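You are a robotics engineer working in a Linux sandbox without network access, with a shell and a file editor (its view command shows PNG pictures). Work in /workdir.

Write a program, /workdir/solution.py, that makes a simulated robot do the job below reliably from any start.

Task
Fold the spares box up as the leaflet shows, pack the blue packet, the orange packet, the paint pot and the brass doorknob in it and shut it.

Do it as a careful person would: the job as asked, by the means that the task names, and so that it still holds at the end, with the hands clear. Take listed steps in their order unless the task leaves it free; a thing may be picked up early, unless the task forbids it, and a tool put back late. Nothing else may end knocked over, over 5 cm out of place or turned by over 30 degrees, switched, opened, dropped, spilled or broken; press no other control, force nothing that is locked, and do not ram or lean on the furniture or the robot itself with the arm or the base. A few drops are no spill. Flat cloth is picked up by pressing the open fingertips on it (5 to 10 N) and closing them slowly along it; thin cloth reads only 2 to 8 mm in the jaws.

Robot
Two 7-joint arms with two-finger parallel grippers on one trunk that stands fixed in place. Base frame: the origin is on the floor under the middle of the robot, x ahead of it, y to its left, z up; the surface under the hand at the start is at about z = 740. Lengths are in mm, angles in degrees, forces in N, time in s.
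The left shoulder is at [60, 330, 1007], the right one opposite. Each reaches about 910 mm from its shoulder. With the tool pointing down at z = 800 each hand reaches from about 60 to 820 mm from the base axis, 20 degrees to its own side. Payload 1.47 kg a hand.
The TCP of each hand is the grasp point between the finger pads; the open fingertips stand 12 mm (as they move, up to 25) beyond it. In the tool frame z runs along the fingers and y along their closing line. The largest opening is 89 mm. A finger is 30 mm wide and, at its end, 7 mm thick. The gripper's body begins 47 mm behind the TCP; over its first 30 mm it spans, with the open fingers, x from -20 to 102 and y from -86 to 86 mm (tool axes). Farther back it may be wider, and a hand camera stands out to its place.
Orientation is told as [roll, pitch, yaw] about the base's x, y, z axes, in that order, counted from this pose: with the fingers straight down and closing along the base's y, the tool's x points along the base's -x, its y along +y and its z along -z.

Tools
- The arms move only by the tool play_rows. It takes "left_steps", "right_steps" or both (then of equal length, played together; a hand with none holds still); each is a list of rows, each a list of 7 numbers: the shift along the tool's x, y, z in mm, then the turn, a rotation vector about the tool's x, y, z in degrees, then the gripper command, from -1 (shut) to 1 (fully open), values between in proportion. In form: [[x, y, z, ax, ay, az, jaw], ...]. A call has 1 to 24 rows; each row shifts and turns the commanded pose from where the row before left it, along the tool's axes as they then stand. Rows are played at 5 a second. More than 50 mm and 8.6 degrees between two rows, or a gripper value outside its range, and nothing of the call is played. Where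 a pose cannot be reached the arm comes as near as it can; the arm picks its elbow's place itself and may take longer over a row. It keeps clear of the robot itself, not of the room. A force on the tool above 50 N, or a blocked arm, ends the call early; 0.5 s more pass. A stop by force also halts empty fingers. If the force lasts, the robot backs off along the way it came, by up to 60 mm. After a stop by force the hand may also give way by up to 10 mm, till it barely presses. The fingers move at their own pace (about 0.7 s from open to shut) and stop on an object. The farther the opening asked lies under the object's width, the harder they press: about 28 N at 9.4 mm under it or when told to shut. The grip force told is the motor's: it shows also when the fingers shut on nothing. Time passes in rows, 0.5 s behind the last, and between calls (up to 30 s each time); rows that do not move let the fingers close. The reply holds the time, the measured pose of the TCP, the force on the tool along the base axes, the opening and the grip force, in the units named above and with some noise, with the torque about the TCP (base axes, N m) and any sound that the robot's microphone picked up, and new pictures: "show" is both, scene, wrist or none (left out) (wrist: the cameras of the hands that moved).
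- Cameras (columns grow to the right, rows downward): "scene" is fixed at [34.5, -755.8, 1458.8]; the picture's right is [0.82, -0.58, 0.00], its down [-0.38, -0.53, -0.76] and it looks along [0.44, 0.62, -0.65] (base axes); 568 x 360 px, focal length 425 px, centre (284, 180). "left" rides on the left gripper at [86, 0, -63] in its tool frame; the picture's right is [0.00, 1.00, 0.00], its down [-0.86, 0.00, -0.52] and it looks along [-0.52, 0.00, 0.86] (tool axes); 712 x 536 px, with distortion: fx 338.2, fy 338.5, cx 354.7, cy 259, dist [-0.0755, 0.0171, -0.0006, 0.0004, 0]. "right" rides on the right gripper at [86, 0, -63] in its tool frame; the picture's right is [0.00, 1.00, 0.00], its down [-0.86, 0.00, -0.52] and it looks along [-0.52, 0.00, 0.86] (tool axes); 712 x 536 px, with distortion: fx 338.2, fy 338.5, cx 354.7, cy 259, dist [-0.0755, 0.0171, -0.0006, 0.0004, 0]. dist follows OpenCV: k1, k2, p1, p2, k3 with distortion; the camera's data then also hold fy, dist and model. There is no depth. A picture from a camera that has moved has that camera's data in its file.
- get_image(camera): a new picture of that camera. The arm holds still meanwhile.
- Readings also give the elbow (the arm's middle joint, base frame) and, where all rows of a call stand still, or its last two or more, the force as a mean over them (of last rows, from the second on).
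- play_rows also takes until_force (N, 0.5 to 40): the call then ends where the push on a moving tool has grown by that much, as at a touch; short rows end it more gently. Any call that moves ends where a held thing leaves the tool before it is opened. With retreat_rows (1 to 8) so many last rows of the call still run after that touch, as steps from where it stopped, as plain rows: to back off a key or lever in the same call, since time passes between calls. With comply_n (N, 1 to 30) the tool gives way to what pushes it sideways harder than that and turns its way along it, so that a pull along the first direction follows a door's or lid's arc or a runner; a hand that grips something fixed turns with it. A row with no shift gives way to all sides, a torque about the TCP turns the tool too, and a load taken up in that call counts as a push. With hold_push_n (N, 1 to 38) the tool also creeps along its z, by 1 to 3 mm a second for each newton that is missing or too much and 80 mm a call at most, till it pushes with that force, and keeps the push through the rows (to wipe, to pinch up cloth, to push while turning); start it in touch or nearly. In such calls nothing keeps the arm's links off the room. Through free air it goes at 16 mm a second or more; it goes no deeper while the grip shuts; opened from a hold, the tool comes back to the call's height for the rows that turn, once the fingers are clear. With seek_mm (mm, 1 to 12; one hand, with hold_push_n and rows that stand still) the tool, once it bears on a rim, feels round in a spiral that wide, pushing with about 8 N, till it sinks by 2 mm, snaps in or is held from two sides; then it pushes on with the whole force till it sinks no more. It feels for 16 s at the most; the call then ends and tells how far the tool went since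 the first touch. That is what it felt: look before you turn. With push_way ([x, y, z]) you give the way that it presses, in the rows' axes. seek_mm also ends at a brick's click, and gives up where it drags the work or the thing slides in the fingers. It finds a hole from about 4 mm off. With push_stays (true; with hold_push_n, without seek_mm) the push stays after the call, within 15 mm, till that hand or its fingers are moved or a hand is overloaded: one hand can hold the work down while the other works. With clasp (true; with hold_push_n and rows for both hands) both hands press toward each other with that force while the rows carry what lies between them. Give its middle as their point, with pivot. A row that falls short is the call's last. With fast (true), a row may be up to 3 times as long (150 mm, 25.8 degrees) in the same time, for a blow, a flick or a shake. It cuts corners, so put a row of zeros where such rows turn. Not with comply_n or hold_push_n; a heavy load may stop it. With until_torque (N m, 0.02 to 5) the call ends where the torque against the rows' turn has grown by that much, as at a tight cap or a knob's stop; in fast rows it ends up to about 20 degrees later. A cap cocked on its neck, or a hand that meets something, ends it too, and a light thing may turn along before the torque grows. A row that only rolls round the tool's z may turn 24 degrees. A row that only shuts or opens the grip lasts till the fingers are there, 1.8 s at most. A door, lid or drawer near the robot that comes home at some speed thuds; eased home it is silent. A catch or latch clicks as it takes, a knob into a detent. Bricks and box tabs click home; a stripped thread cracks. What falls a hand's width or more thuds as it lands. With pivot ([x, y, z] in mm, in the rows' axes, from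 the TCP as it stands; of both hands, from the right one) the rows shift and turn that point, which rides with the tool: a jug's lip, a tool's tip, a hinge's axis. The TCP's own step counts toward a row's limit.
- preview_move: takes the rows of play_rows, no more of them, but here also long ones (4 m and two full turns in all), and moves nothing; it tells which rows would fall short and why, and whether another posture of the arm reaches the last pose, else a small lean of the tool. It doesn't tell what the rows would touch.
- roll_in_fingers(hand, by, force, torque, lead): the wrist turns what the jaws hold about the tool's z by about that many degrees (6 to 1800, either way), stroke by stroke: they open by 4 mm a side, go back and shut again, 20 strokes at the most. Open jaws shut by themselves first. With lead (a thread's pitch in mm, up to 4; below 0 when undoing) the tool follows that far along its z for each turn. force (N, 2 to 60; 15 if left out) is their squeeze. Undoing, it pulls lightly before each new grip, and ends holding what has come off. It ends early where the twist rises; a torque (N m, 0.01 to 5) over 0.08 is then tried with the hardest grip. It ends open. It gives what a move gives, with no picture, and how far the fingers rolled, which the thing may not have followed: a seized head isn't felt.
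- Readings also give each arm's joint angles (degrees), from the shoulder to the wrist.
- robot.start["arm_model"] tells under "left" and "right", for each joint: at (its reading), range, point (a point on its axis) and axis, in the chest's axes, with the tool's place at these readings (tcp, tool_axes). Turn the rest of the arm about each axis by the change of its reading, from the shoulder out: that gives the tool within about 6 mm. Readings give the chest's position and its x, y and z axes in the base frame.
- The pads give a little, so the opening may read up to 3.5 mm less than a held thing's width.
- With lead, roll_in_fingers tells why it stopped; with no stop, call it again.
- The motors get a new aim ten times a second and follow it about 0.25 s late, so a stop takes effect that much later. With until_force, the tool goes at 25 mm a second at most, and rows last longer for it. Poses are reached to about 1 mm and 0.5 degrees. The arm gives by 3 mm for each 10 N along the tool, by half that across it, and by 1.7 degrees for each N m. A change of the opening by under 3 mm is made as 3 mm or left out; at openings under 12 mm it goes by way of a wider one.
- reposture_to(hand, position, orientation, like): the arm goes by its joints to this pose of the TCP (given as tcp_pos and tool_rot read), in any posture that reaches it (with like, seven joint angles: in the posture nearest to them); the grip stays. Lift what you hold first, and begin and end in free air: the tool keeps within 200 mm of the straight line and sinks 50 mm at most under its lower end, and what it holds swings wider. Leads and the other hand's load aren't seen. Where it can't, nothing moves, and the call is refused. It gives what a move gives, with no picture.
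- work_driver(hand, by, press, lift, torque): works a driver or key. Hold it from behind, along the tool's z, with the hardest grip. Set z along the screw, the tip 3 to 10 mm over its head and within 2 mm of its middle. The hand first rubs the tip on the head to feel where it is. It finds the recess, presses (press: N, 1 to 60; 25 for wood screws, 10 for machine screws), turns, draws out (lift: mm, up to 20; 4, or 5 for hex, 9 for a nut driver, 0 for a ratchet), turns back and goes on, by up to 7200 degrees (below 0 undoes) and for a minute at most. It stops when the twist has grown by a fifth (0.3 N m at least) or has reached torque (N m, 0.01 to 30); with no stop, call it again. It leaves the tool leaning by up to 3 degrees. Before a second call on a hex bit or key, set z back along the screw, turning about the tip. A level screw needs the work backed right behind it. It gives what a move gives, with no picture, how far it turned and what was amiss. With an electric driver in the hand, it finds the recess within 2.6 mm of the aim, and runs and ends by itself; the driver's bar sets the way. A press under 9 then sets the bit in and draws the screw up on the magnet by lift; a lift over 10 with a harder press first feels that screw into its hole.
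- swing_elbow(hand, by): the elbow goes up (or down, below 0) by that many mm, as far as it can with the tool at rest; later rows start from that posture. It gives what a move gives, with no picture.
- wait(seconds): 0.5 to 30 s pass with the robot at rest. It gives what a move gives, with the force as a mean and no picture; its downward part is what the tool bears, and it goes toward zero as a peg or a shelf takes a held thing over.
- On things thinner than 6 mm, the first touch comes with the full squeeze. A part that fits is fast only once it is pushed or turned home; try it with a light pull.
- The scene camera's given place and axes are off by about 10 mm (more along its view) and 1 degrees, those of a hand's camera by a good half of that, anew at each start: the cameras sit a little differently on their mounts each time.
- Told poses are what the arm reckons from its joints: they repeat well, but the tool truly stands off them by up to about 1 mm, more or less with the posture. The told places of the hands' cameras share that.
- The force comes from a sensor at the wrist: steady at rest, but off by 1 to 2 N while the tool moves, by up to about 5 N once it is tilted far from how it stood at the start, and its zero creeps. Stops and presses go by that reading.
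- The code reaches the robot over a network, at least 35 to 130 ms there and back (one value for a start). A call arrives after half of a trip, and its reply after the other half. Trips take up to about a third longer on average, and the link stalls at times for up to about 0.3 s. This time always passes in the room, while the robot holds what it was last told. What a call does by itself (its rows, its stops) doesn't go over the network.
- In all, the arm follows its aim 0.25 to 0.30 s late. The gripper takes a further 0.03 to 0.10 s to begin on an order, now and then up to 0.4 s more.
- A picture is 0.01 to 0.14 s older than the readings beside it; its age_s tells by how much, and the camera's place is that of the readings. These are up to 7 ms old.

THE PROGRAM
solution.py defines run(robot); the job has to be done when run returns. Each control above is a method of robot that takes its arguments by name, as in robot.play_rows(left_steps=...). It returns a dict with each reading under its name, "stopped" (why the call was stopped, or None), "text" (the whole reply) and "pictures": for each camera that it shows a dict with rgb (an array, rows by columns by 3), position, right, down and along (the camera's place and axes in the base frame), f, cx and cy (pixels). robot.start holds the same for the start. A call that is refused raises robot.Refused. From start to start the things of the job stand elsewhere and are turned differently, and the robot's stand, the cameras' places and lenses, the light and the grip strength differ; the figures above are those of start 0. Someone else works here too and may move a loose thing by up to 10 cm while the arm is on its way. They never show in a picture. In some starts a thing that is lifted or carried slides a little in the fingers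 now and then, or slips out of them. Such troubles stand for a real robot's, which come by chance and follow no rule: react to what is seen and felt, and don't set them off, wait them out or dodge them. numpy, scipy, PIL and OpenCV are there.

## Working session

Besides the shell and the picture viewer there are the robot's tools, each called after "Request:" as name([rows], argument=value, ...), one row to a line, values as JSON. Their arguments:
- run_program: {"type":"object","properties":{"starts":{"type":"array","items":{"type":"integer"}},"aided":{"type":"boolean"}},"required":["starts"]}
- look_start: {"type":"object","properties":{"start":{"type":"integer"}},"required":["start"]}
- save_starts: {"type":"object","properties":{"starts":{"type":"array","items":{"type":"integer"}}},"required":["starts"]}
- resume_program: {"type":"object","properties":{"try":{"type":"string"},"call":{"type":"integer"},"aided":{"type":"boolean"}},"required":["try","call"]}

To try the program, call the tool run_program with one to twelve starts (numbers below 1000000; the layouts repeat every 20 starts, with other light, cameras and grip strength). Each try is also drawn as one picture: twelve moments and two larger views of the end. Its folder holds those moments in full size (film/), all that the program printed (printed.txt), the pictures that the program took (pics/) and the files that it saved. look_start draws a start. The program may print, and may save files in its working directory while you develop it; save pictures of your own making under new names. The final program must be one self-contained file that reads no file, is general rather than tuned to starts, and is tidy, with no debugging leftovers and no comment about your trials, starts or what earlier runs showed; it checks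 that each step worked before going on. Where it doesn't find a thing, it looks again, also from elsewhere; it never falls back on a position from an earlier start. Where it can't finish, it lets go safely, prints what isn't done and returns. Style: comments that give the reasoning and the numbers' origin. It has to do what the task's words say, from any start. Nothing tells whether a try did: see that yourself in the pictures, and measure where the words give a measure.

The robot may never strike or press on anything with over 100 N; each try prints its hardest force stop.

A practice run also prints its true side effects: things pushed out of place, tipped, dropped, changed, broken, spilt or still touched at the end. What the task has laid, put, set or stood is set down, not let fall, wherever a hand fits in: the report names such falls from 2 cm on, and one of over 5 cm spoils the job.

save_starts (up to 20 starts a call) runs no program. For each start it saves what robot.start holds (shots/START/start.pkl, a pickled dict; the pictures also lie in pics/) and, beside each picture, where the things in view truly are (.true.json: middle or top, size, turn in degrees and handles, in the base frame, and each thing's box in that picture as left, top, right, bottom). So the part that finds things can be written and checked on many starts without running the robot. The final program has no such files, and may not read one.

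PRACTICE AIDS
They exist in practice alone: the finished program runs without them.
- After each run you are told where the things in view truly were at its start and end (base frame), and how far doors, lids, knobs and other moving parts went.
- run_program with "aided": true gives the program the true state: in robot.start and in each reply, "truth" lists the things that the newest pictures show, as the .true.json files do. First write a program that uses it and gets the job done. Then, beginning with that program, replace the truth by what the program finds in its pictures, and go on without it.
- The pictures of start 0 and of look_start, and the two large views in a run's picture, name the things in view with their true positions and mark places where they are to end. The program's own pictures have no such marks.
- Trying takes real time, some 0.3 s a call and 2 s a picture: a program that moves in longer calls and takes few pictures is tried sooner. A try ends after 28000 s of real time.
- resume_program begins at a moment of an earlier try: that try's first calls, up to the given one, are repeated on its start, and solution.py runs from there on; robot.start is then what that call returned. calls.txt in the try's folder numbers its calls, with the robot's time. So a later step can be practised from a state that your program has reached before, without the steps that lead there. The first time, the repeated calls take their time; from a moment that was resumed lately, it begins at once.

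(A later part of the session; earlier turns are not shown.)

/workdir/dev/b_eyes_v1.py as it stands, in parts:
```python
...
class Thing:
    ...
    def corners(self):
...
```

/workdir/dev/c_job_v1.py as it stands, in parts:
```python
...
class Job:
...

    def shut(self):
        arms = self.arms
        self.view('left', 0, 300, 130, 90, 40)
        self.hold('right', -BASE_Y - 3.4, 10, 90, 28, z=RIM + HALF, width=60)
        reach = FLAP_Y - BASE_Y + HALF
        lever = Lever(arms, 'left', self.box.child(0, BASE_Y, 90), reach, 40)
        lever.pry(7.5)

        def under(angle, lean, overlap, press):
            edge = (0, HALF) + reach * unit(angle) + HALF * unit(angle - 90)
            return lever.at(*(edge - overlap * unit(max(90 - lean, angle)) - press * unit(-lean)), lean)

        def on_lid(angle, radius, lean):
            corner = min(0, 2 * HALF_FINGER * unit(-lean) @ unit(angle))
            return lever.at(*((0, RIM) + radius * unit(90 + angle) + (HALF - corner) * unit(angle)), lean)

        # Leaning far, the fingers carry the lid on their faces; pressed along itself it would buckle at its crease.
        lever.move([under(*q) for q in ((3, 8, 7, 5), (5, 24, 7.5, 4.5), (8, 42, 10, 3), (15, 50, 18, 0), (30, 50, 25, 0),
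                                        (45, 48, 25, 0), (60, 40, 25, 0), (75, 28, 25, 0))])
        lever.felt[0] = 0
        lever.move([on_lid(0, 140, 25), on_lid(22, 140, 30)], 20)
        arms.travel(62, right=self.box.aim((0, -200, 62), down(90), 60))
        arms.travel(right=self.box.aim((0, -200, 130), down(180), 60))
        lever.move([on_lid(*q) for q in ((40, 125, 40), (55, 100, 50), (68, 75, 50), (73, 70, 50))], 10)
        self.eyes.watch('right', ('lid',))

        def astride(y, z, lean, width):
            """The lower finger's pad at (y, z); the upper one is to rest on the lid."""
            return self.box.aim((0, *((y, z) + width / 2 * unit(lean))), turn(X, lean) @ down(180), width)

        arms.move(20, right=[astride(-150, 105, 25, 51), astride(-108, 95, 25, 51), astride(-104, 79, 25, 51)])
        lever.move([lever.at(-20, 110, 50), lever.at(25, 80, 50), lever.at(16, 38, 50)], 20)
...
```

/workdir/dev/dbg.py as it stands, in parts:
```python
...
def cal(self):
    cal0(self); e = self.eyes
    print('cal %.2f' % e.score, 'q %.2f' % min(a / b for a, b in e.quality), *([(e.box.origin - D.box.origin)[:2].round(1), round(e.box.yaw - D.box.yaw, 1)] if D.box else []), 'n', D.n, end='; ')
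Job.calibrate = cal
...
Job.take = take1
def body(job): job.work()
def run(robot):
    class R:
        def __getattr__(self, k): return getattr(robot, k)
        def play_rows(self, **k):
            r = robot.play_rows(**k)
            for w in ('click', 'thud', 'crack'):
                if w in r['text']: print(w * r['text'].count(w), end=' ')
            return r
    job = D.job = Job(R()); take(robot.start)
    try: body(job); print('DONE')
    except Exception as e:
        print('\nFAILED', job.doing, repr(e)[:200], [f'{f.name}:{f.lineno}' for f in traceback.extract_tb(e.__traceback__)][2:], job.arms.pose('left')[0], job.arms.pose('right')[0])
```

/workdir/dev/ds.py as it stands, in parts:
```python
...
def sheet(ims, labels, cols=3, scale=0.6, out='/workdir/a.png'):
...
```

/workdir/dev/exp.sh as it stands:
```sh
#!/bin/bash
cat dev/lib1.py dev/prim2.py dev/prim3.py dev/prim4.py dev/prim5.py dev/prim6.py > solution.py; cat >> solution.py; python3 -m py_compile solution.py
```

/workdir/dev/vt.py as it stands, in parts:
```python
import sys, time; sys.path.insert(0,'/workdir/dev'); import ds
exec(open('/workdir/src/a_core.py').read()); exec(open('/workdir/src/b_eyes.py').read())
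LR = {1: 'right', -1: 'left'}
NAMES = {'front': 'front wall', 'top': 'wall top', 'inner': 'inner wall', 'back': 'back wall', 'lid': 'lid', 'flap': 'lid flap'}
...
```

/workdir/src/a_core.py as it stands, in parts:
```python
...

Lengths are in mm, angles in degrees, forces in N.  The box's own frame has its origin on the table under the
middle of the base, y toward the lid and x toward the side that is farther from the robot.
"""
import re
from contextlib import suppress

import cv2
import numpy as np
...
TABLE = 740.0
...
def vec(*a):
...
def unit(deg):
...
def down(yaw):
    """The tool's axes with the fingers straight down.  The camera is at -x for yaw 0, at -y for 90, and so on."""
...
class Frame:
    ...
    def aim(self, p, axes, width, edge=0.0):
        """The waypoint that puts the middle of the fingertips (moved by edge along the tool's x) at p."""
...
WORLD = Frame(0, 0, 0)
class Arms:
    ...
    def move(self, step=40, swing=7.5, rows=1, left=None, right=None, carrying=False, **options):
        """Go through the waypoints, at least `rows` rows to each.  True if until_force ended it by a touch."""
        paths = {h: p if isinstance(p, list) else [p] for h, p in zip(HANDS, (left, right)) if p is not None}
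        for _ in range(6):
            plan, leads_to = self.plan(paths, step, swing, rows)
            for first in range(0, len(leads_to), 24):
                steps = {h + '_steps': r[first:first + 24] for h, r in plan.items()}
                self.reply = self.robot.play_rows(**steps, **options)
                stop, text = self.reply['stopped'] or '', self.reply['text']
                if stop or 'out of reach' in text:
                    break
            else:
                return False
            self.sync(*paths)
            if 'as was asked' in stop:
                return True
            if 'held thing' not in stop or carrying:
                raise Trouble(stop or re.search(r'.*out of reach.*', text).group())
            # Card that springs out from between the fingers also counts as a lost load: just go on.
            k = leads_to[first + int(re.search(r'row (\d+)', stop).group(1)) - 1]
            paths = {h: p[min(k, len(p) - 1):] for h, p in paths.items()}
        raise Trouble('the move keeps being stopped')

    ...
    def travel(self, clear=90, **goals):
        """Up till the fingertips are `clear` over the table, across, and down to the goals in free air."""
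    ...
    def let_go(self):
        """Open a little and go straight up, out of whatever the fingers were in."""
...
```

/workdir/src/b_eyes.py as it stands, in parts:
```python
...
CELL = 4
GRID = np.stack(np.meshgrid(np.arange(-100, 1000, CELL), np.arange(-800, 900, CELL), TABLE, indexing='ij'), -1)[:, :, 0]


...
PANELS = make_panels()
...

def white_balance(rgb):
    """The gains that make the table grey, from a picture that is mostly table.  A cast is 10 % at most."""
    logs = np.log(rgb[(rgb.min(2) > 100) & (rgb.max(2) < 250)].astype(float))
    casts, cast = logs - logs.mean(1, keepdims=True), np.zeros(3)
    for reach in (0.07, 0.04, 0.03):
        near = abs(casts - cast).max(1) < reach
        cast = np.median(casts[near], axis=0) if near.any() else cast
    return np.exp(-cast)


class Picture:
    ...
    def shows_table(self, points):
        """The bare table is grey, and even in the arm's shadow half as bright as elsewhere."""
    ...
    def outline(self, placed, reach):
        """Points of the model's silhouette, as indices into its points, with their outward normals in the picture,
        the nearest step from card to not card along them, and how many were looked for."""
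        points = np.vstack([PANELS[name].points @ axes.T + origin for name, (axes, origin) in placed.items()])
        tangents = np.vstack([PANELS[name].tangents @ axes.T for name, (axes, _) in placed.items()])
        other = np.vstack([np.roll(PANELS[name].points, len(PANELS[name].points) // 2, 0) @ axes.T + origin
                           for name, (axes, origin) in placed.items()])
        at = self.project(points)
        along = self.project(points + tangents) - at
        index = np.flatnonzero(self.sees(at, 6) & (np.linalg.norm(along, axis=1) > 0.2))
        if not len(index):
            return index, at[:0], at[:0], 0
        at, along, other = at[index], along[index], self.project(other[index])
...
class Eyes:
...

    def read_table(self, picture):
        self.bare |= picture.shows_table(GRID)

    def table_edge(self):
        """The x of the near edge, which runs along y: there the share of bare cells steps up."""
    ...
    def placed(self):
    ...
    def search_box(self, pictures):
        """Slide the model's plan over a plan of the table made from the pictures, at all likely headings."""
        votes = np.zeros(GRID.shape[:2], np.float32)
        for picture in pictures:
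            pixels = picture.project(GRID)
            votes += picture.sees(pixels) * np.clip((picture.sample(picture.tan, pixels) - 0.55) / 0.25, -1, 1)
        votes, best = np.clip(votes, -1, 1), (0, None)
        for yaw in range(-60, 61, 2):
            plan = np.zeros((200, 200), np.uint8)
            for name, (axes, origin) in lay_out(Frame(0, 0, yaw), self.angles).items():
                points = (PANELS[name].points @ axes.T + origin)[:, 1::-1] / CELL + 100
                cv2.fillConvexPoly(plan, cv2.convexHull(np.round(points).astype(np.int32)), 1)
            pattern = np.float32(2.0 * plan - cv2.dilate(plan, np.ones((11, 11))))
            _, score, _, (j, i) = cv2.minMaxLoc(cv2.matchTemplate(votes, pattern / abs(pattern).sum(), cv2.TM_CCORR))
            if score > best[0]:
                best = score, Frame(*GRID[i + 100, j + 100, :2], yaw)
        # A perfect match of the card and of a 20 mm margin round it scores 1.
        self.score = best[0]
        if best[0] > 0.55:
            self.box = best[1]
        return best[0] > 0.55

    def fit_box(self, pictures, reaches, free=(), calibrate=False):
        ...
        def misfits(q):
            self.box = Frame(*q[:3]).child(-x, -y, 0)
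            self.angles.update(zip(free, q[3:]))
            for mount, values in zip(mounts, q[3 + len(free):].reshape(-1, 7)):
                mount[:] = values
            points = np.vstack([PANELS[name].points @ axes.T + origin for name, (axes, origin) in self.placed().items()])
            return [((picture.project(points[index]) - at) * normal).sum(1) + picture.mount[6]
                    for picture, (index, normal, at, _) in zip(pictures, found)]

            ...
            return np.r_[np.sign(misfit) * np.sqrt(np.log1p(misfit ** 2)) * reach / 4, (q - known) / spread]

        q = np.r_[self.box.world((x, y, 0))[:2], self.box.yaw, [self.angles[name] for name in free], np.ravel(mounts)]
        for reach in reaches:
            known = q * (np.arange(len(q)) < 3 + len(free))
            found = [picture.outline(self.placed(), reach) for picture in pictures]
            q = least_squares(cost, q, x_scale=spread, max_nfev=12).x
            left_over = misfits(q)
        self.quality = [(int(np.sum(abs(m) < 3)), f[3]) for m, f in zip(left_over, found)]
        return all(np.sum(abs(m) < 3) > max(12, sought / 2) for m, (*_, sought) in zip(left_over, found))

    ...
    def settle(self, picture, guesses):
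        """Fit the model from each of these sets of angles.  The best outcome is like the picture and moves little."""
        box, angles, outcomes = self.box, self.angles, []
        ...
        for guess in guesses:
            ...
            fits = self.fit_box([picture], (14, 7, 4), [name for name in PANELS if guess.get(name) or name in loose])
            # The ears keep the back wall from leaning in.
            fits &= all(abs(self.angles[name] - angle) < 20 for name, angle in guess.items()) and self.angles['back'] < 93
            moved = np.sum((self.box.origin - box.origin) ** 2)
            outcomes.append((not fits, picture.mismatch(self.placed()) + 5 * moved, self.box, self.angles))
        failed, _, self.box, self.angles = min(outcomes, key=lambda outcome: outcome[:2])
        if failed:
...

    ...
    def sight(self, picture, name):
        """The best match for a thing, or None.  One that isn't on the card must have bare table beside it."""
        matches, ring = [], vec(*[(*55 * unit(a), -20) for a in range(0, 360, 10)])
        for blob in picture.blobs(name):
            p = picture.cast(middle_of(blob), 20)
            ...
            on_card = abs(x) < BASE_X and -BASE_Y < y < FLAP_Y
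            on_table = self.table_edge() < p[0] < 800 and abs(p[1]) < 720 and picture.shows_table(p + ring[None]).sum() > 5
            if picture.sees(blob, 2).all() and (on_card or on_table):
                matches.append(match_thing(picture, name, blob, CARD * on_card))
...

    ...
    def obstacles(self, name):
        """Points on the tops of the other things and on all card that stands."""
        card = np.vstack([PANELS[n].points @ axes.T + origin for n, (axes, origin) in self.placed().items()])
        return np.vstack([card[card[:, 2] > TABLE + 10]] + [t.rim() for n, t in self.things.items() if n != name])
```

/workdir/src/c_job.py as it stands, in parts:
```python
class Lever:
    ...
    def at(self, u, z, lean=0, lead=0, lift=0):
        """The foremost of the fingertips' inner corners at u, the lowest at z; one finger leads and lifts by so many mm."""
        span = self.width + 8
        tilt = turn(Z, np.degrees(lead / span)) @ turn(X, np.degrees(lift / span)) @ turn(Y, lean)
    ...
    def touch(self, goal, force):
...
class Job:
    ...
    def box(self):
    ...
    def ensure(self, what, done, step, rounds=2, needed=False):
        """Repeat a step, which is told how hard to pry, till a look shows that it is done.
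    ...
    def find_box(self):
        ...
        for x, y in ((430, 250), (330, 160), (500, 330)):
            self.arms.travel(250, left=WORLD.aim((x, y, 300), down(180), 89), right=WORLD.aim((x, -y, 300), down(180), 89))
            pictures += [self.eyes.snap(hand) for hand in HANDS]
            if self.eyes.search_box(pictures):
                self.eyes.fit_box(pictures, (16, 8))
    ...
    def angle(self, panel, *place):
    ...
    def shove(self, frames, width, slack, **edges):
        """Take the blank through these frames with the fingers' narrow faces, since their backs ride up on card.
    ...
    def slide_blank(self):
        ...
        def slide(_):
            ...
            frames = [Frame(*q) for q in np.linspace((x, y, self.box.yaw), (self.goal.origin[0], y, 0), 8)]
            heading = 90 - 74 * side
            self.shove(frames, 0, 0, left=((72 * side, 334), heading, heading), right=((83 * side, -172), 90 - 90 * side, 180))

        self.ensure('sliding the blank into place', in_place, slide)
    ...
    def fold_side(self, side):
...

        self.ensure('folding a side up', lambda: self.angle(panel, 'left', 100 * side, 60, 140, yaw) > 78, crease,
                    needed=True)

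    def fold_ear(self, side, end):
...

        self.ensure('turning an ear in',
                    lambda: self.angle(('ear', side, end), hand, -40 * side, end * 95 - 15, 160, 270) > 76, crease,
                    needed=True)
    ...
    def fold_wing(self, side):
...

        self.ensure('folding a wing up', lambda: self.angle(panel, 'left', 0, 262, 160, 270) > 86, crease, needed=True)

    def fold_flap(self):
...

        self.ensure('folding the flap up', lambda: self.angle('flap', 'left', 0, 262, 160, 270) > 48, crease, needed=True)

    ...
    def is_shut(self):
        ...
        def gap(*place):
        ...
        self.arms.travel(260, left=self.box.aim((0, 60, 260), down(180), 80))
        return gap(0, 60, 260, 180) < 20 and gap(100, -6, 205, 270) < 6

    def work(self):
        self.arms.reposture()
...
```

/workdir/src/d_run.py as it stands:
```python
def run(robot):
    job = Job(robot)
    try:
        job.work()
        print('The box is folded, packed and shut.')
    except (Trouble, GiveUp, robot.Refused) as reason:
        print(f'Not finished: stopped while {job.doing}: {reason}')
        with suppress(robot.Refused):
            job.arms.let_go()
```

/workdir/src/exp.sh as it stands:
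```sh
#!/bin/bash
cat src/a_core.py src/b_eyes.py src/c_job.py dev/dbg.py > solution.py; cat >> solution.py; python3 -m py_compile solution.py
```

Request:
run_program(starts=[16,17], aided=true)

```text
start 16: the program ran to its end; ended at 803 s after 400 calls; force stops 0; side effects: none; picture: runs/067_start16/film.png
truly, at the start (base frame, mm): spares box middle [448.0, -17.0, 741.0], turned 21.0 degrees; blue packet middle [481.0, -375.0, 751.0], turned 169.0 degrees; spares box inside top [447.0, -16.0, 743.0], turned 21.0 degrees; orange packet middle [652.0, -366.0, 752.0], turned 74.0 degrees; paint pot middle [406.0, -273.0, 758.0], turned -6.0 degrees; brass doorknob middle [499.0, -309.0, 755.0], turned 31.0 degrees; spares box right side middle [551.0, 23.0, 741.0], turned to 0.0 degrees (shut 90.0, open 0.0); spares box front wall middle [490.0, -125.0, 741.0], turned to -0.0 degrees (shut 90.0, open 0.0); spares box left side middle [345.0, -57.0, 741.0], turned to 0.0 degrees (shut 90.0, open 0.0); spares box back wall middle [405.0, 91.0, 741.0], turned to -0.0 degrees (shut 90.0, open 0.0); spares box wall top middle [500.0, -151.0, 741.0], turned to -0.0 degrees (shut 90.0, open 0.0); spares box right front ear middle [593.0, -86.0, 741.0], turned to -0.0 degrees (shut 90.0, open 0.0); spares box right back ear middle [509.0, 130.0, 741.0], turned to 0.0 degrees (shut 90.0, open 0.0); spares box inner wall middle [510.0, -176.0, 741.0], turned to 0.0 degrees (shut 90.0, open 0.0); spares box left front ear middle [387.0, -167.0, 741.0], turned to -0.0 degrees (shut 90.0, open 0.0); spares box left back ear middle [303.0, 50.0, 741.0], turned to 0.0 degrees (shut 90.0, open 0.0)
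truly, at the end (base frame, mm): spares box middle [404.0, -28.0, 742.0], turned -1.0 degrees; blue packet middle [481.0, -375.0, 751.0], turned 169.0 degrees; spares box inside top [404.0, -26.0, 743.0], turned -1.0 degrees; orange packet middle [652.0, -366.0, 752.0], turned 74.0 degrees; paint pot middle [434.0, -466.0, 758.0], turned -7.0 degrees; brass doorknob middle [375.0, -378.0, 755.0], turned -14.0 degrees; spares box inner wall middle [402.0, -129.0, 795.0], turned to 73.2 degrees (shut 90.0, open 0.0); spares box wall top middle [401.0, -150.0, 782.0], turned to 33.3 degrees (shut 90.0, open 0.0); spares box front wall middle [402.0, -135.0, 760.0], turned to 50.7 degrees (shut 90.0, open 0.0); spares box lid flap middle [410.0, 304.0, 741.0], turned to 0.0 degrees (shut 90.0, open 0.0); spares box right front ear middle [464.0, -116.0, 770.0], turned to 92.2 degrees (shut 90.0, open 0.0); spares box left front ear middle [345.0, -115.0, 765.0], turned to 89.8 degrees (shut 90.0, open 0.0); spares box lid middle [408.0, 198.0, 741.0], turned to 0.0 degrees (shut 90.0, open 0.0); spares box left lid wing middle [307.0, 203.0, 742.0], turned to 0.0 degrees (shut 90.0, open 0.0); spares box right lid wing middle [508.0, 200.0, 742.0], turned to 0.0 degrees (shut 90.0, open 0.0); spares box right side middle [494.0, -29.0, 765.0], turned to 80.6 degrees (shut 90.0, open 0.0)
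truly, parts that move: spares box right side turns from 90 (shut) to 0 (open) degrees: 0 at the start, 0 to 139 on the way, 80.6 at the end; spares box front wall turns from 90 (shut) to 0 (open) degrees: -0 at the start, -0.1 to 91.4 on the way, 50.7 at the end; spares box left side turns from 90 (shut) to 0 (open) degrees: 0 at the start, 0 to 158.9 on the way, 90.6 at the end; spares box back wall turns from 90 (shut) to 0 (open) degrees: -0 at the start, -0 to -0 on the way, -0 at the end; spares box wall top turns from 90 (shut) to 0 (open) degrees: -0 at the start, -0.1 to 59.7 on the way, 33.3 at the end; spares box right front ear turns from 90 (shut) to 0 (open) degrees: -0 at the start, -3.5 to 160.2 on the way, 92.2 at the end; spares box right back ear turns from 90 (shut) to 0 (open) degrees: 0 at the start, -6.8 to 156.1 on the way, 86.8 at the end; spares box inner wall turns from 90 (shut) to 0 (open) degrees: 0 at the start, -0.3 to 123.7 on the way, 73.2 at the end
cal 0.80 q 0.75 [ 1.1 -0.1] 0.4 n 12; edge 290.0 n 20; at [401. -52.] 0.3; MOVED; 27!! [6,-93] s0/80; edge 290.0 n 35; at [399. -50.] 0.9; rolling the front wall in: INJECT roll
AGAIN rolling the front wall in; AGAIN rolling the front wall in; AGAIN rolling the front wall in; AGAIN rolling the front wall in; AGAIN rolling the front wall in; AGAIN rolling the front wall in; AGAIN rolling the front wall in; 
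FAILED rolling the front wall in GiveUp('it does not come right') ['work:1303', 'fold_front:1172', 'ensure:1371', 'ensure:802'] [408.1 271.9 905.6] [ 403.5 -196.1  914.1]

start 17: the program ran to its end; ended at 859 s after 428 calls; force stops 0; side effects: none; picture: runs/067_start17/film.png
truly, at the start (base frame, mm): spares box middle [375.0, 12.0, 741.0], turned 15.0 degrees; blue packet middle [580.0, -334.0, 751.0], turned 44.0 degrees; spares box inside top [375.0, 14.0, 743.0], turned 15.0 degrees; orange packet middle [617.0, -209.0, 752.0], turned -159.0 degrees; paint pot middle [370.0, -455.0, 758.0], turned -144.0 degrees; brass doorknob middle [425.0, -243.0, 755.0], turned 66.0 degrees; spares box right side middle [482.0, 40.0, 741.0], turned to 0.0 degrees (shut 90.0, open 0.0); spares box right back ear middle [453.0, 151.0, 741.0], turned to 0.0 degrees (shut 90.0, open 0.0); spares box back wall middle [346.0, 124.0, 741.0], turned to -0.0 degrees (shut 90.0, open 0.0); spares box right front ear middle [512.0, -74.0, 741.0], turned to -0.0 degrees (shut 90.0, open 0.0); spares box front wall middle [404.0, -100.0, 741.0], turned to -0.0 degrees (shut 90.0, open 0.0); spares box wall top middle [411.0, -127.0, 741.0], turned to -0.0 degrees (shut 90.0, open 0.0); spares box left side middle [268.0, -16.0, 741.0], turned to 0.0 degrees (shut 90.0, open 0.0); spares box right lid wing middle [415.0, 259.0, 741.0], turned to 0.0 degrees (shut 90.0, open 0.0); spares box inner wall middle [418.0, -153.0, 741.0], turned to 0.0 degrees (shut 90.0, open 0.0); spares box left back ear middle [239.0, 96.0, 741.0], turned to 0.0 degrees (shut 90.0, open 0.0)
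truly, at the end (base frame, mm): spares box middle [402.0, -36.0, 742.0], turned -1.0 degrees; blue packet middle [508.0, -366.0, 751.0], turned 0.0 degrees; spares box inside top [402.0, -34.0, 743.0], turned -1.0 degrees; orange packet middle [568.0, -456.0, 752.0], turned -180.0 degrees; paint pot middle [370.0, -455.0, 758.0], turned -144.0 degrees; brass doorknob middle [313.0, -367.0, 755.0], turned 66.0 degrees; spares box inner wall middle [399.0, -137.0, 794.0], turned to 73.2 degrees (shut 90.0, open 0.0); spares box wall top middle [399.0, -159.0, 782.0], turned to 33.2 degrees (shut 90.0, open 0.0); spares box front wall middle [399.0, -143.0, 760.0], turned to 49.8 degrees (shut 90.0, open 0.0); spares box lid flap middle [410.0, 296.0, 741.0], turned to 0.0 degrees (shut 90.0, open 0.0); spares box right front ear middle [461.0, -125.0, 770.0], turned to 90.4 degrees (shut 90.0, open 0.0); spares box left front ear middle [343.0, -122.0, 765.0], turned to 91.2 degrees (shut 90.0, open 0.0); spares box lid middle [407.0, 190.0, 742.0], turned to -0.0 degrees (shut 90.0, open 0.0); spares box left lid wing middle [307.0, 196.0, 742.0], turned to 0.0 degrees (shut 90.0, open 0.0); spares box right lid wing middle [508.0, 191.0, 742.0], turned to 0.0 degrees (shut 90.0, open 0.0); spares box left side middle [316.0, -34.0, 766.0], turned to 91.2 degrees (shut 90.0, open 0.0)
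truly, parts that move: spares box right side turns from 90 (shut) to 0 (open) degrees: 0 at the start, 0 to 138.3 on the way, 80.2 at the end; spares box right back ear turns from 90 (shut) to 0 (open) degrees: 0 at the start, -4.9 to 156.4 on the way, 85.6 at the end; spares box back wall turns from 90 (shut) to 0 (open) degrees: -0 at the start, -0.2 to 2.7 on the way, 0 at the end; spares box right front ear turns from 90 (shut) to 0 (open) degrees: -0 at the start, -2.2 to 157.3 on the way, 90.4 at the end; spares box front wall turns from 90 (shut) to 0 (open) degrees: -0 at the start, -12.9 to 91.3 on the way, 49.8 at the end; spares box wall top turns from 90 (shut) to 0 (open) degrees: -0 at the start, -0 to 59.2 on the way, 33.2 at the end; spares box left side turns from 90 (shut) to 0 (open) degrees: 0 at the start, 0 to 159.2 on the way, 91.2 at the end; spares box right lid wing turns from 90 (shut) to 0 (open) degrees: 0 at the start, 0 to 0 on the way, 0 at the end
cal 0.86 q 0.88 [ 0.3 -0.3] 0.0 n 12; making room for the blank: the grip is empty
AGAIN making room for the blank; edge 242.0 n 25; at [393. -56.] 0.2; MOVED; 32!! [9,-91] s0/80; edge 242.0 n 40; at [393. -54.] 0.4; rolling the front wall in: INJECT roll
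AGAIN rolling the front wall in; AGAIN rolling the front wall in; AGAIN rolling the front wall in; AGAIN rolling the front wall in; AGAIN rolling the front wall in; AGAIN rolling the front wall in; AGAIN rolling the front wall in; 
FAILED rolling the front wall in GiveUp('it does not come right') ['work:1303', 'fold_front:1172', 'ensure:1371', 'ensure:802'] [408.8 263.5 906.2] [ 397.5 -204.3  913.8]
```

```bash
cd /workdir && python3 - <<'E'
exec(open('/workdir/dev/vt.py').read())
np.set_printoptions(suppress=True, linewidth=200, legacy='1.25')
import glob
ims=[];L=[]
for r in ['062_start1','062_start7','062_start12','062_start14','063_start2']+[f.split('/')[-1] for f in sorted(glob.glob('/workdir/runs/06[567]_*'))]:
    D=ds.run(r); o=[]
    for i,d in enumerate(D[:-1]):
        pn=d.get('panel')
        if pn and pn!='lid':
            n={'front':'top'}.get(pn,pn); t=d['now'].get(NAMES[n],{}).get('now',np.nan); m=D[i+1]['state']['angles'][n]
            if t>20 or m>20: o.append(f"{(n if isinstance(n,str) else n[0])[0]}{m:.0f}/{t:.0f}")
        if r=='067_start16' and pn=='front' and len(ims)<3: ims.append(d['pic']['rgb'][:330,100:620]); L.append(f'{r} {i}')
    print(r[4:],' '.join(o[:12]))
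ds.sheet(ims,L,3,.7)
E
```

```text
start1 s90/90 s93/92 e90/90 e93/91 e98/91 e96/89 t55/56 t90/92 w98/98 w98/98 f63/65
start7 s93/93 s93/92 e90/90 e93/90 e97/91 e93/89 t68/56 t90/90 w100/98 w98/97 f63/65
start12 s91/91 s94/93 e89/90 e93/90 e91/91 e98/91 t74/56 t90/94 w99/98 w97/97 f65/66
start14 s90/90 s92/91 e89/90 e93/90 e92/92 e90/90 t63/48 t90/94 w100/99 w98/97 f64/66
start2 s91/91 s92/92 e93/90 e93/89 e108/99 e96/90 t66/51 t90/93 w100/99 w97/96 f64/65
start3 s92/92 s93/93 e93/91 e92/91 e96/93 e93/90 t73/49 t90/90 w97/97 w99/98 f64/65
start4 s91/90 s93/93 e89/89 e90/90 e94/89 e95/91 t66/55 t90/91 w99/98 w97/96 f62/65
start5 s91/90 s92/91 e92/89 e90/91 e98/91 e96/90 t58/55 t90/94 w99/98 w99/98 f19/21 f67/69
start6 s90/90 s91/91 e91/92 e92/90 e94/89 e93/90 t67/56 t90/94 w98/98 w97/96 f64/65
start10 s90/90 s91/91 e91/90 e90/91 e98/93 e94/90 t51/48 t90/94 w98/98 w97/96 f65/66
start11 s93/93 s92/91 e90/90 e90/90 e97/91 e94/90 t41/55 t90/91 w99/97 w97/95 f64/66
start13 s91/90 s93/92 e89/90 e92/91 e98/92 e96/90 t66/50 t90/93 w99/98 w97/96 f62/65
start15 s90/90 s92/92 e88/90 e91/91 e96/91 e94/89 t73/56 t90/91 w99/99 w96/96 f66/65
start8 s89/89 s92/92 e92/90 e92/90 e97/91 e95/90 t70/51 t90/90 w97/97 w97/97 f65/66
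start9 s89/88 s93/93 e89/91 e90/90 e95/91 e95/90 t74/56 t90/89 w100/97 w98/97 f65/66
start16 s0/80 s81/80 s91/91 e92/91 e89/90 e96/90 e95/92 t56/14 t79/16 t79/30 t76/32 t76/32
start17 s0/80 s79/80 s92/92 e89/90 e88/88 e97/91 e93/90 t82/22 t72/22 t76/31 t78/32 t58/33
```

View /workdir/a.png

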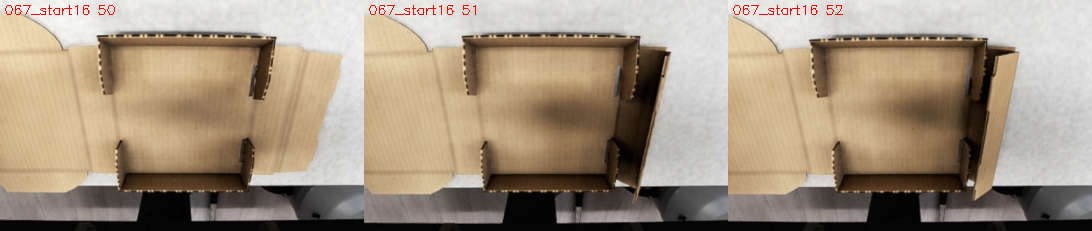

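```bash
cd /workdir && python3 - <<'E'
p='src/c_job.py'; s=open(p).read()
s=s.replace("""        self.ensure('folding a side up', lambda: self.angle(panel, 'left', 100 * side, 60, 140, yaw) > 78, crease,
""","""        # Each degree that a side leans out lifts its ears by 1 mm, into the way of the front wall's top.
        self.ensure('folding a side up', lambda: self.angle(panel, 'left', 100 * side, 60, 140, yaw) > 86.5, crease,
""")
s=s.replace("160, 270) > 86, crease, needed=True)","160, 270) > 91, crease, needed=True)")
s=s.replace("160, 270) > 48, crease, needed=True)","160, 270) > 54, crease, needed=True)")
open(p,'w').write(s)
E
grep -n "86.5, crease\|> 91\|> 54" src/c_job.py | cut -c1-80; src/exp.sh < /tmp/inject.py
```

```text
415:        self.ensure('folding a side up', lambda: self.angle(panel, 'left', 1
504:        self.ensure('folding a wing up', lambda: self.angle(panel, 'left', 0
512:        self.ensure('folding the flap up', lambda: self.angle('flap', 'left'
```

Request:
run_program(starts=[16,18], aided=true)

```text
start 16: the program ran to its end; ended at 998 s after 497 calls; force stops 0; side effects: none; picture: runs/068_start16/film.png
truly, at the start (base frame, mm): spares box middle [448.0, -17.0, 741.0], turned 21.0 degrees; blue packet middle [481.0, -375.0, 751.0], turned 169.0 degrees; spares box inside top [447.0, -16.0, 743.0], turned 21.0 degrees; orange packet middle [652.0, -366.0, 752.0], turned 74.0 degrees; paint pot middle [406.0, -273.0, 758.0], turned -6.0 degrees; brass doorknob middle [499.0, -309.0, 755.0], turned 31.0 degrees; spares box right side middle [551.0, 23.0, 741.0], turned to 0.0 degrees (shut 90.0, open 0.0); spares box front wall middle [490.0, -125.0, 741.0], turned to -0.0 degrees (shut 90.0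, open 0.0); spares box left side middle [345.0, -57.0, 741.0], turned to 0.0 degrees (shut 90.0, open 0.0); spares box back wall middle [405.0, 91.0, 741.0], turned to -0.0 degrees (shut 90.0, open 0.0); spares box wall top middle [500.0, -151.0, 741.0], turned to -0.0 degrees (shut 90.0, open 0.0); spares box right front ear middle [593.0, -86.0, 741.0], turned to -0.0 degrees (shut 90.0, open 0.0); spares box right back ear middle [509.0, 130.0, 741.0], turned to 0.0 degrees (shut 90.0, open 0.0); spares box inner wall middle [510.0, -176.0, 741.0], turned to 0.0 degrees (shut 90.0, open 0.0); spares box left front ear middle [387.0, -167.0, 741.0], turned to -0.0 degrees (shut 90.0, open 0.0); spares box left back ear middle [303.0, 50.0, 741.0], turned to 0.0 degrees (shut 90.0, open 0.0)
truly, at the end (base frame, mm): spares box middle [407.0, -23.0, 741.0], turned 1.0 degrees; spares box inside top [407.0, -21.0, 743.0], turned 1.0 degrees; spares box right lid wing middle [487.0, -18.0, 770.0], turned to 95.9 degrees (shut 90.0, open 0.0); spares box right side middle [493.0, -22.0, 766.0], turned to 91.0 degrees (shut 90.0, open 0.0); spares box lid middle [407.0, -16.0, 789.0], turned to 92.9 degrees (shut 90.0, open 0.0); spares box wall top middle [408.0, -112.0, 789.0], turned to 91.3 degrees (shut 90.0, open 0.0); spares box lid flap middle [408.0, -103.0, 769.0], turned to 86.8 degrees (shut 90.0, open 0.0); spares box inner wall middle [408.0, -108.0, 766.0], turned to 87.8 degrees (shut 90.0, open 0.0); spares box front wall middle [408.0, -115.0, 766.0], turned to 89.4 degrees (shut 90.0, open 0.0); spares box back wall middle [405.0, 70.0, 766.0], turned to 87.4 degrees (shut 90.0, open 0.0); spares box left lid wing middle [328.0, -20.0, 770.0],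 turned to 98.3 degrees (shut 90.0, open 0.0); spares box left side middle [321.0, -25.0, 766.0], turned to 90.9 degrees (shut 90.0, open 0.0); spares box leaflet middle [764.0, 152.0, 873.0], turned -97.0 degrees
truly, parts that move: spares box right side turns from 90 (shut) to 0 (open) degrees: 0 at the start, 0 to 158.6 on the way, 91 at the end; spares box front wall turns from 90 (shut) to 0 (open) degrees: -0 at the start, -6.3 to 90.7 on the way, 89.4 at the end; spares box left side turns from 90 (shut) to 0 (open) degrees: 0 at the start, 0 to 160 on the way, 90.9 at the end; spares box back wall turns from 90 (shut) to 0 (open) degrees: -0 at the start, -0.1 to 90.5 on the way, 87.4 at the end; spares box wall top turns from 90 (shut) to 0 (open) degrees: -0 at the start, -0.1 to 98.7 on the way, 91.3 at the end; spares box right front ear turns from 90 (shut) to 0 (open) degrees: -0 at the start, -71.1 to 159.8 on the way, 89.6 at the end; spares box right back ear turns from 90 (shut) to 0 (open) degrees: 0 at the start, -71.1 to 156.1 on the way, 89.5 at the end; spares box inner wall turns from 90 (shut) to 0 (open) degrees: 0 at the start, -0.3 to 109.3 on the way, 87.8 at the end
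cal 0.80 q 0.76 [ 1.1 -0.1] 0.4 n 12; edge 290.0 n 20; AGAIN sliding the blank into place; at [400. -51.] 0.1; MOVED; 29!! [7,-93] s0/80; AGAIN folding a side up; edge 290.0 n 36; at [399. -49.] 0.8; 50 e98/90; rolling the front wall in: INJECT roll
thud AGAIN rolling the front wall in; clickclick packing: the grip is empty
AGAIN packing; shutting the lid: INJECT shut
AGAIN shutting the lid; DONE

start 18: the program ran to its end; ended at 1025 s after 516 calls; force stops 0; side effects: none; picture: runs/068_start18/film.png
truly, at the start (base frame, mm): spares box middle [349.0, 135.0, 741.0], turned 0.0 degrees; blue packet middle [279.0, -123.0, 751.0], turned -144.0 degrees; spares box inside top [349.0, 136.0, 743.0], turned 0.0 degrees; orange packet middle [334.0, -225.0, 752.0], turned 112.0 degrees; paint pot middle [584.0, -5.0, 758.0], turned 165.0 degrees; brass doorknob middle [359.0, -305.0, 755.0], turned 105.0 degrees; spares box front wall middle [348.0, 19.0, 741.0], turned to -0.0 degrees (shut 90.0, open 0.0); spares box wall top middle [348.0, -9.0, 741.0], turned to -0.0 degrees (shut 90.0, open 0.0); spares box right front ear middle [458.0, 16.0, 741.0], turned to -0.0 degrees (shut 90.0, open 0.0); spares box inner wall middle [347.0, -36.0, 741.0], turned to 0.0 degrees (shut 90.0, open 0.0); spares box right side middle [460.0, 134.0, 741.0], turned to 0.0 degrees (shut 90.0, open 0.0); spares box left front ear middle [237.0, 18.0, 741.0], turned to -0.0 degrees (shut 90.0, open 0.0); spares box left side middle [238.0, 136.0, 741.0], turned to 0.0 degrees (shut 90.0, open 0.0); spares box back wall middle [350.0, 250.0, 741.0], turned to -0.0 degrees (shut 90.0, open 0.0); spares box right back ear middle [460.0, 249.0, 741.0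], turned to 0.0 degrees (shut 90.0, open 0.0); spares box left back ear middle [239.0, 251.0, 741.0], turned to 0.0 degrees (shut 90.0, open 0.0)
truly, at the end (base frame, mm): spares box middle [378.0, -70.0, 741.0], turned -1.0 degrees; spares box inside top [378.0, -68.0, 743.0], turned -1.0 degrees; spares box right lid wing middle [457.0, -68.0, 771.0], turned to 97.7 degrees (shut 90.0, open 0.0); spares box right side middle [464.0, -72.0, 766.0], turned to 90.6 degrees (shut 90.0, open 0.0); spares box lid middle [378.0, -63.0, 789.0], turned to 92.6 degrees (shut 90.0, open 0.0); spares box wall top middle [376.0, -159.0, 789.0], turned to 91.7 degrees (shut 90.0, open 0.0); spares box right front ear middle [433.0, -159.0, 765.0], turned to 89.6 degrees (shut 90.0, open 0.0); spares box right back ear middle [439.0, 17.0, 765.0], turned to 89.4 degrees (shut 90.0, open 0.0); spares box lid flap middle [376.0, -150.0, 770.0], turned to 87.0 degrees (shut 90.0, open 0.0); spares box inner wall middle [376.0, -155.0, 766.0], turned to 87.4 degrees (shut 90.0, open 0.0); spares box front wall middle [376.0, -162.0, 766.0], turned to 89.4 degrees (shut 90.0, open 0.0); spares box back wall middle [379.0, 23.0, 766.0], turned to 87.4 degrees (shut 90.0, open 0.0); spares box left lid wing middle [298.0, -65.0, 771.0], turned to 97.2 degrees (shut 90.0, open 0.0); spares box left side middle [292.0, -68.0, 766.0], turned to 91.4 degrees (shut 90.0, open 0.0); blue work shorts middle [862.0, -150.0, 743.0], its own corners (two of the hem, then the upper outer ends) [[1100.0, -467.0, 747.0], [1100.0, 167.0, 747.0], [620.0, 48.0, 747.0], [621.0, -345.0, 751.0]], the middle of its top edge [620.0, -150.0, 742.0], 100% lying open
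truly, parts that move: spares box front wall turns from 90 (shut) to 0 (open) degrees: -0 at the start, -0.1 to 90.6 on the way, 89.4 at the end; spares box wall top turns from 90 (shut) to 0 (open) degrees: -0 at the start, -0.1 to 98.4 on the way, 91.7 at the end; spares box right front ear turns from 90 (shut) to 0 (open) degrees: -0 at the start, -74.3 to 156.7 on the way, 89.6 at the end; spares box inner wall turns from 90 (shut) to 0 (open) degrees: 0 at the start, -0.3 to 109.1 on the way, 87.4 at the end; spares box right side turns from 90 (shut) to 0 (open) degrees: 0 at the start, 0 to 159.5 on the way, 90.6 at the end; spares box left front ear turns from 90 (shut) to 0 (open) degrees: -0 at the start, -74 to 162.9 on the way, 89.6 at the end; spares box left side turns from 90 (shut) to 0 (open) degrees: 0 at the start, 0 to 159.4 on the way, 91.4 at the end; spares box back wall turns from 90 (shut) to 0 (open) degrees: -0 at the start, -0.1 to 90.5 on the way, 87.4 at the end
cal 0.90 q 0.97 [-0.8 -0.2] -0.3 n 12; edge 186.0 n 22; at [374. -66.] -0.3; MOVED; 29!! [5,-92] s0/81; AGAIN folding a side up; edge 186.0 n 36; at [374. -65.] -0.1; 49 [-3,0] e-42/-40; rolling the front wall in: INJECT roll
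AGAIN rolling the front wall in; clickclick 67 [-3,-0]; packing: the grip is empty
AGAIN packing; shutting the lid: INJECT shut
AGAIN shutting the lid; DONE
```

```bash
cd /workdir && cp -r src dev/src_pre_tidy && python3 - <<'E'
def edit(p, *pairs):
    s = open(p).read()
    for a, b in pairs:
        assert s.count(a) == 1, (p, s.count(a), a)
        s = s.replace(a, b)
    open(p, 'w').write(s)

edit('src/a_core.py',
('''Lengths are in mm, angles in degrees, forces in N.  The box's own frame has its origin on the table under the
middle of the base, y toward the lid and x toward the side that is farther from the robot.
''', '''A model of the blank, a tree of hinged panels, is laid on the hand cameras' pictures.  It tells where the box is
and how far each panel stands, before and after every step; a step that has not worked is made again.  One hand
holds the box down while the other bends a panel far beyond its place, since card springs back.

Lengths are in mm, angles in degrees, forces in N.  The box's own frame has its origin on the table under the
middle of the base, y toward the lid and x toward the side that is farther from the robot.
'''),
('''        """Go through the waypoints, at least `rows` rows to each.  True if until_force ended it by a touch."""
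''', '''        """Go through the waypoints, at least `rows` rows to each.  True if until_force ended it by a touch.

        step and swing are the mm and degrees per row; the arm allows 50 and 8.6, and 24 rows in a call."""
'''))

edit('src/b_eyes.py',
("        self.score = best[0]\n", ""),
("        self.quality = [(int(np.sum(abs(m) < 3)), f[3]) for m, f in zip(left_over, found)]\n", ""),
('''GRID = np.stack(np.meshgrid(np.arange(-100, 1000, CELL), np.arange(-800, 900, CELL), TABLE, indexing='ij'), -1)[:, :, 0]
''', '''GRID = np.array([[(x, y, TABLE) for y in range(-800, 900, CELL)] for x in range(-100, 1000, CELL)])
'''),
('''    def read_table(self, picture):
''', '''    def read_table(self, picture):
'''),
('''            points = np.vstack([PANELS[name].points @ axes.T + origin for name, (axes, origin) in self.placed().items()])
            return [''', '''            points = points_of(self.placed())
            return ['''),
('''        points = np.vstack([PANELS[name].points @ axes.T + origin for name, (axes, origin) in placed.items()])
        tangents''', '''        points = points_of(placed)
        tangents'''),
('''        card = np.vstack([PANELS[n].points @ axes.T + origin for n, (axes, origin) in self.placed().items()])
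''', '''        card = points_of(self.placed())
'''),
('''def white_balance(rgb):
''', '''def points_of(placed):
    return np.vstack([PANELS[name].points @ axes.T + origin for name, (axes, origin) in placed.items()])


def white_balance(rgb):
'''),
('''            # The ears keep the back wall from leaning in.
            fits &= all(abs(self.angles[name] - angle) < 20 for name, angle in guess.items()) and self.angles['back'] < 93
''', '''            fits &= all(abs(self.angles[name] - angle) < 20 for name, angle in guess.items())
            # The ears keep the back wall from leaning in.
            fits &= self.angles['back'] < 93
'''),
('''            on_table = self.table_edge() < p[0] < 800 and abs(p[1]) < 720 and picture.shows_table(p + ring[None]).sum() > 5
''', '''            in_reach = self.table_edge() < p[0] < 800 and abs(p[1]) < 720
            on_table = in_reach and picture.shows_table(p + ring[None]).sum() > 5
'''),
('''        matches, ring = [], vec(*[(*55 * unit(a), -20) for a in range(0, 360, 10)])
''', '''        # The ring lies on the table, 14 mm outside the biggest thing's corners.
        matches, ring = [], vec(*[(*55 * unit(a), -20) for a in range(0, 360, 10)])
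'''))

edit('src/c_job.py',
('''        """The foremost of the fingertips' inner corners at u, the lowest at z; one finger leads and lifts by so many mm."""
''', '''        """The fingertips' foremost inner corner at u, the lowest at z; one finger leads and lifts by so many mm."""
'''),
('''            self.arms.travel(250, left=WORLD.aim((x, y, 300), down(180), 89), right=WORLD.aim((x, -y, 300), down(180), 89))
''', '''            self.arms.travel(250, left=WORLD.aim((x, y, 300), down(180), 89),
                             right=WORLD.aim((x, -y, 300), down(180), 89))
'''),
('''            heading = 90 - 74 * side
            self.shove(frames, 0, 0, left=((72 * side, 334), heading, heading), right=((83 * side, -172), 90 - 90 * side, 180))
''', '''            # Crosswise it is pushed at the side edges of the flap (which slants by 16 degrees) and the inner wall.
            heading = 90 - 74 * side
            self.shove(frames, 0, 0, left=((72 * side, 334), heading, heading),
                       right=((83 * side, -172), 90 - 90 * side, 180))
'''),
('''        self.ensure('folding the flap up', lambda: self.angle('flap', 'left', 0, 262, 160, 270) > 54, crease, needed=True)
''', '''        # Bent to 108 degrees it keeps 62.
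        self.ensure('folding the flap up', lambda: self.angle('flap', 'left', 0, 262, 160, 270) > 54, crease,
                    needed=True)
'''),
('''        self.ensure('folding a wing up', lambda''', '''        # Only a wing that leans in passes inside the side wall as the lid comes down.
        self.ensure('folding a wing up', lambda'''),
('''        self.ensure('turning an ear in',
''', '''        # The front and back walls take an ear the last few degrees.
        self.ensure('turning an ear in',
'''),
('''        return gap(0, 60, 260, 180) < 20 and gap(100, -6, 205, 270) < 6
''', '''        # With its flap resting on the front wall the lid gapes by 13 degrees.
        return gap(0, 60, 260, 180) < 20 and gap(100, -6, 205, 270) < 6
'''))
s = open('src/c_job.py').read()
s = s[:s.index("    def work(self):")] + '''    def shut(self):
        self.ensure('shutting the lid', self.is_shut, self.shut_lid)

    def steps(self):
        """The job in the leaflet's order, as names and actions."""
        sides = {'far': 1, 'near': -1}
        yield 'take up the working posture', self.arms.reposture
        yield 'find the blank', self.calibrate
        yield 'make room for it', self.make_room
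        yield 'slide it into place', self.slide_blank
        for name, side in sides.items():
            yield f'fold the {name} side up', partial(self.fold_side, side)
        for where, end in (('back', 1), ('front', -1)):
            for name, side in reversed(sides.items()):
                yield f'turn the {name} {where} ear in', partial(self.fold_ear, side, end)
        yield 'roll the front wall in', self.fold_front
        for name, side in sides.items():
            yield f'fold the {name} wing up', partial(self.fold_wing, side)
        yield 'fold the flap up', self.fold_flap
        yield 'pack the things', self.pack
        yield 'shut the lid', self.shut


'''
open('src/c_job.py', 'w').write(s)
edit('src/a_core.py', ("from contextlib import suppress\n", "from contextlib import suppress\nfrom functools import partial\n"))
open('src/d_run.py', 'w').write('''def run(robot):
    job = Job(robot)
    steps = list(job.steps())
    for k, (_, action) in enumerate(steps):
        try:
            action()
        except Exception as reason:
            # Whatever has ended the job, the hands must not stay on the box.
            print(f'Stopped while {job.doing}: {reason}')
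            print('Not done: ' + '; '.join(name for name, _ in steps[k:]))
            with suppress(robot.Refused):
                job.arms.let_go()
            return
    print('The box is folded, packed and shut.')
''')
edit('dev/dbg.py',
("print('cal %.2f' % e.score, 'q %.2f' % min(a / b for a, b in e.quality), *(", "print('cal', *("),
("def body(job): job.work()", "Job.work = lambda self: [a() for _, a in self.steps()]\ndef body(job): job.work()"))
E
cat src/a_core.py src/b_eyes.py src/c_job.py src/d_run.py > solution.py; python3 -m py_compile solution.py; awk 'length>120{print FILENAME": "FNR": "length}' solution.py; python3 -m pyflakes solution.py 2>&1 | head; grep -n -i "trial\|start [0-9]\|earlier run\|debug\|truth\|open(" solution.py; wc -l solution.py; python3 -c "
import solution,collections,re
src=open('solution.py').read()
names=set(re.findall(r'def (\w+)',src))|set(re.findall(r'\b([A-Z][A-Z_]{2,})\b',src))
print([n for n in names if len(re.findall(r'\b'+n+r'\b',src))<2])"
```

```text
python3.13: No module named pyflakes
1350 solution.py
['BORDER_REPLICATE', 'TM_CCORR', 'MORPH_OPEN', 'run', 'INTER_AREA', 'INTER_LINEAR']
```

Request:
run_program(starts=[119])

```text
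start 119: the program ran to its end; ended at 777 s after 408 calls; force stops 0; side effects: none; picture: runs/069_start119/film.png
truly, at the start (base frame, mm): spares box middle [401.0, 130.0, 741.0], turned -3.0 degrees; blue packet middle [417.0, -248.0, 751.0], turned -38.0 degrees; spares box inside top [401.0, 131.0, 743.0], turned -3.0 degrees; orange packet middle [430.0, -153.0, 752.0], turned 78.0 degrees; paint pot middle [319.0, -167.0, 758.0], turned 146.0 degrees; brass doorknob middle [321.0, -76.0, 755.0], turned 140.0 degrees; spares box right side middle [512.0, 123.0, 741.0], turned to 0.0 degrees (shut 90.0, open 0.0); spares box back wall middle [408.0, 245.0, 741.0], turned to -0.0 degrees (shut 90.0, open 0.0); spares box right back ear middle [519.0, 238.0, 741.0], turned to 0.0 degrees (shut 90.0, open 0.0); spares box front wall middle [394.0, 14.0, 741.0], turned to -0.0 degrees (shut 90.0, open 0.0); spares box right front ear middle [505.0, 6.0, 741.0], turned to -0.0 degrees (shut 90.0, open 0.0); spares box left side middle [291.0, 136.0, 741.0], turned to 0.0 degrees (shut 90.0, open 0.0); spares box wall top middle [393.0, -13.0, 741.0], turned to -0.0 degrees (shut 90.0, open 0.0); spares box left back ear middle [298.0, 251.0, 741.0], turned to 0.0 degrees (shut 90.0, open 0.0); spares box inner wall middle [391.0, -40.0, 741.0], turned to 0.0 degrees (shut 90.0, open 0.0); spares box left front ear middle [284.0, 19.0, 741.0], turned to -0.0 degrees (shut 90.0, open 0.0)
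truly, at the end (base frame, mm): spares box middle [374.0, -78.0, 741.0], turned -1.0 degrees; spares box inside top [374.0, -76.0, 743.0], turned -1.0 degrees; spares box right lid wing middle [454.0, -75.0, 771.0], turned to 97.6 degrees (shut 90.0, open 0.0); spares box right side middle [461.0, -79.0, 766.0], turned to 90.1 degrees (shut 90.0, open 0.0); spares box lid middle [374.0, -71.0, 790.0], turned to 92.5 degrees (shut 90.0, open 0.0); spares box wall top middle [373.0, -167.0, 789.0], turned to 93.2 degrees (shut 90.0, open 0.0); spares box right back ear middle [435.0, 10.0, 765.0], turned to 89.4 degrees (shut 90.0, open 0.0); spares box lid flap middle [373.0, -158.0, 770.0], turned to 87.1 degrees (shut 90.0, open 0.0); spares box inner wall middle [373.0, -163.0, 765.0], turned to 85.9 degrees (shut 90.0, open 0.0); spares box front wall middle [373.0, -170.0, 766.0], turned to 89.4 degrees (shut 90.0, open 0.0); spares box back wall middle [376.0, 15.0, 766.0], turned to 87.4 degrees (shut 90.0, open 0.0); spares box left lid wing middle [294.0, -73.0, 771.0], turned to 95.8 degrees (shut 90.0, open 0.0); spares box left side middle [288.0, -77.0, 766.0], turned to 91.4 degrees (shut 90.0, open 0.0)
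truly, parts that move: spares box right side turns from 90 (shut) to 0 (open) degrees: 0 at the start, 0 to 158.4 on the way, 90.1 at the end; spares box back wall turns from 90 (shut) to 0 (open) degrees: -0 at the start, -0.1 to 90.5 on the way, 87.4 at the end; spares box right back ear turns from 90 (shut) to 0 (open) degrees: 0 at the start, -70.4 to 156.1 on the way, 89.4 at the end; spares box front wall turns from 90 (shut) to 0 (open) degrees: -0 at the start, -0 to 90.6 on the way, 89.4 at the end; spares box right front ear turns from 90 (shut) to 0 (open) degrees: -0 at the start, -70.5 to 156.3 on the way, 89.6 at the end; spares box left side turns from 90 (shut) to 0 (open) degrees: 0 at the start, 0 to 158.7 on the way, 91.4 at the end; spares box wall top turns from 90 (shut) to 0 (open) degrees: -0 at the start, -0 to 98.7 on the way, 93.2 at the end; spares box left back ear turns from 90 (shut) to 0 (open) degrees: 0 at the start, -72.1 to 156.7 on the way, 89.5 at the end
packing: the grip is empty
The box is folded, packed and shut.
```

```bash
cd /workdir && cp solution.py dev/solution_v1.py && ls runs/069_start119/pics/*.* | grep -v json | tail -6; cat > dev/ends.py <<'E'
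# for each run: the program's last look into the open box, and its last look at the shut one
import sys,glob,cv2; sys.path.insert(0,'/workdir/dev'); import ds
ims=[];L=[]
for r in sys.argv[1:]:
    F=sorted(f for f in glob.glob(f'{r}/pics/*_left.*') if not f.endswith('json'))
    ims+=[cv2.imread(F[-3])[20:300,330:610,::-1],cv2.resize(cv2.imread(F[-1])[:320,20:400,::-1],(280,280))]; L+=[r.split('start')[-1]]*2
ds.sheet(ims,L,min(8,len(ims)),.55)
E
python3 dev/ends.py runs/069_start119
```

```text
runs/069_start119/pics/409_right.png
runs/069_start119/pics/415_right.png
runs/069_start119/pics/420_left.png
runs/069_start119/pics/443_right.png
runs/069_start119/pics/457_left.png
runs/069_start119/pics/460_left.png
```

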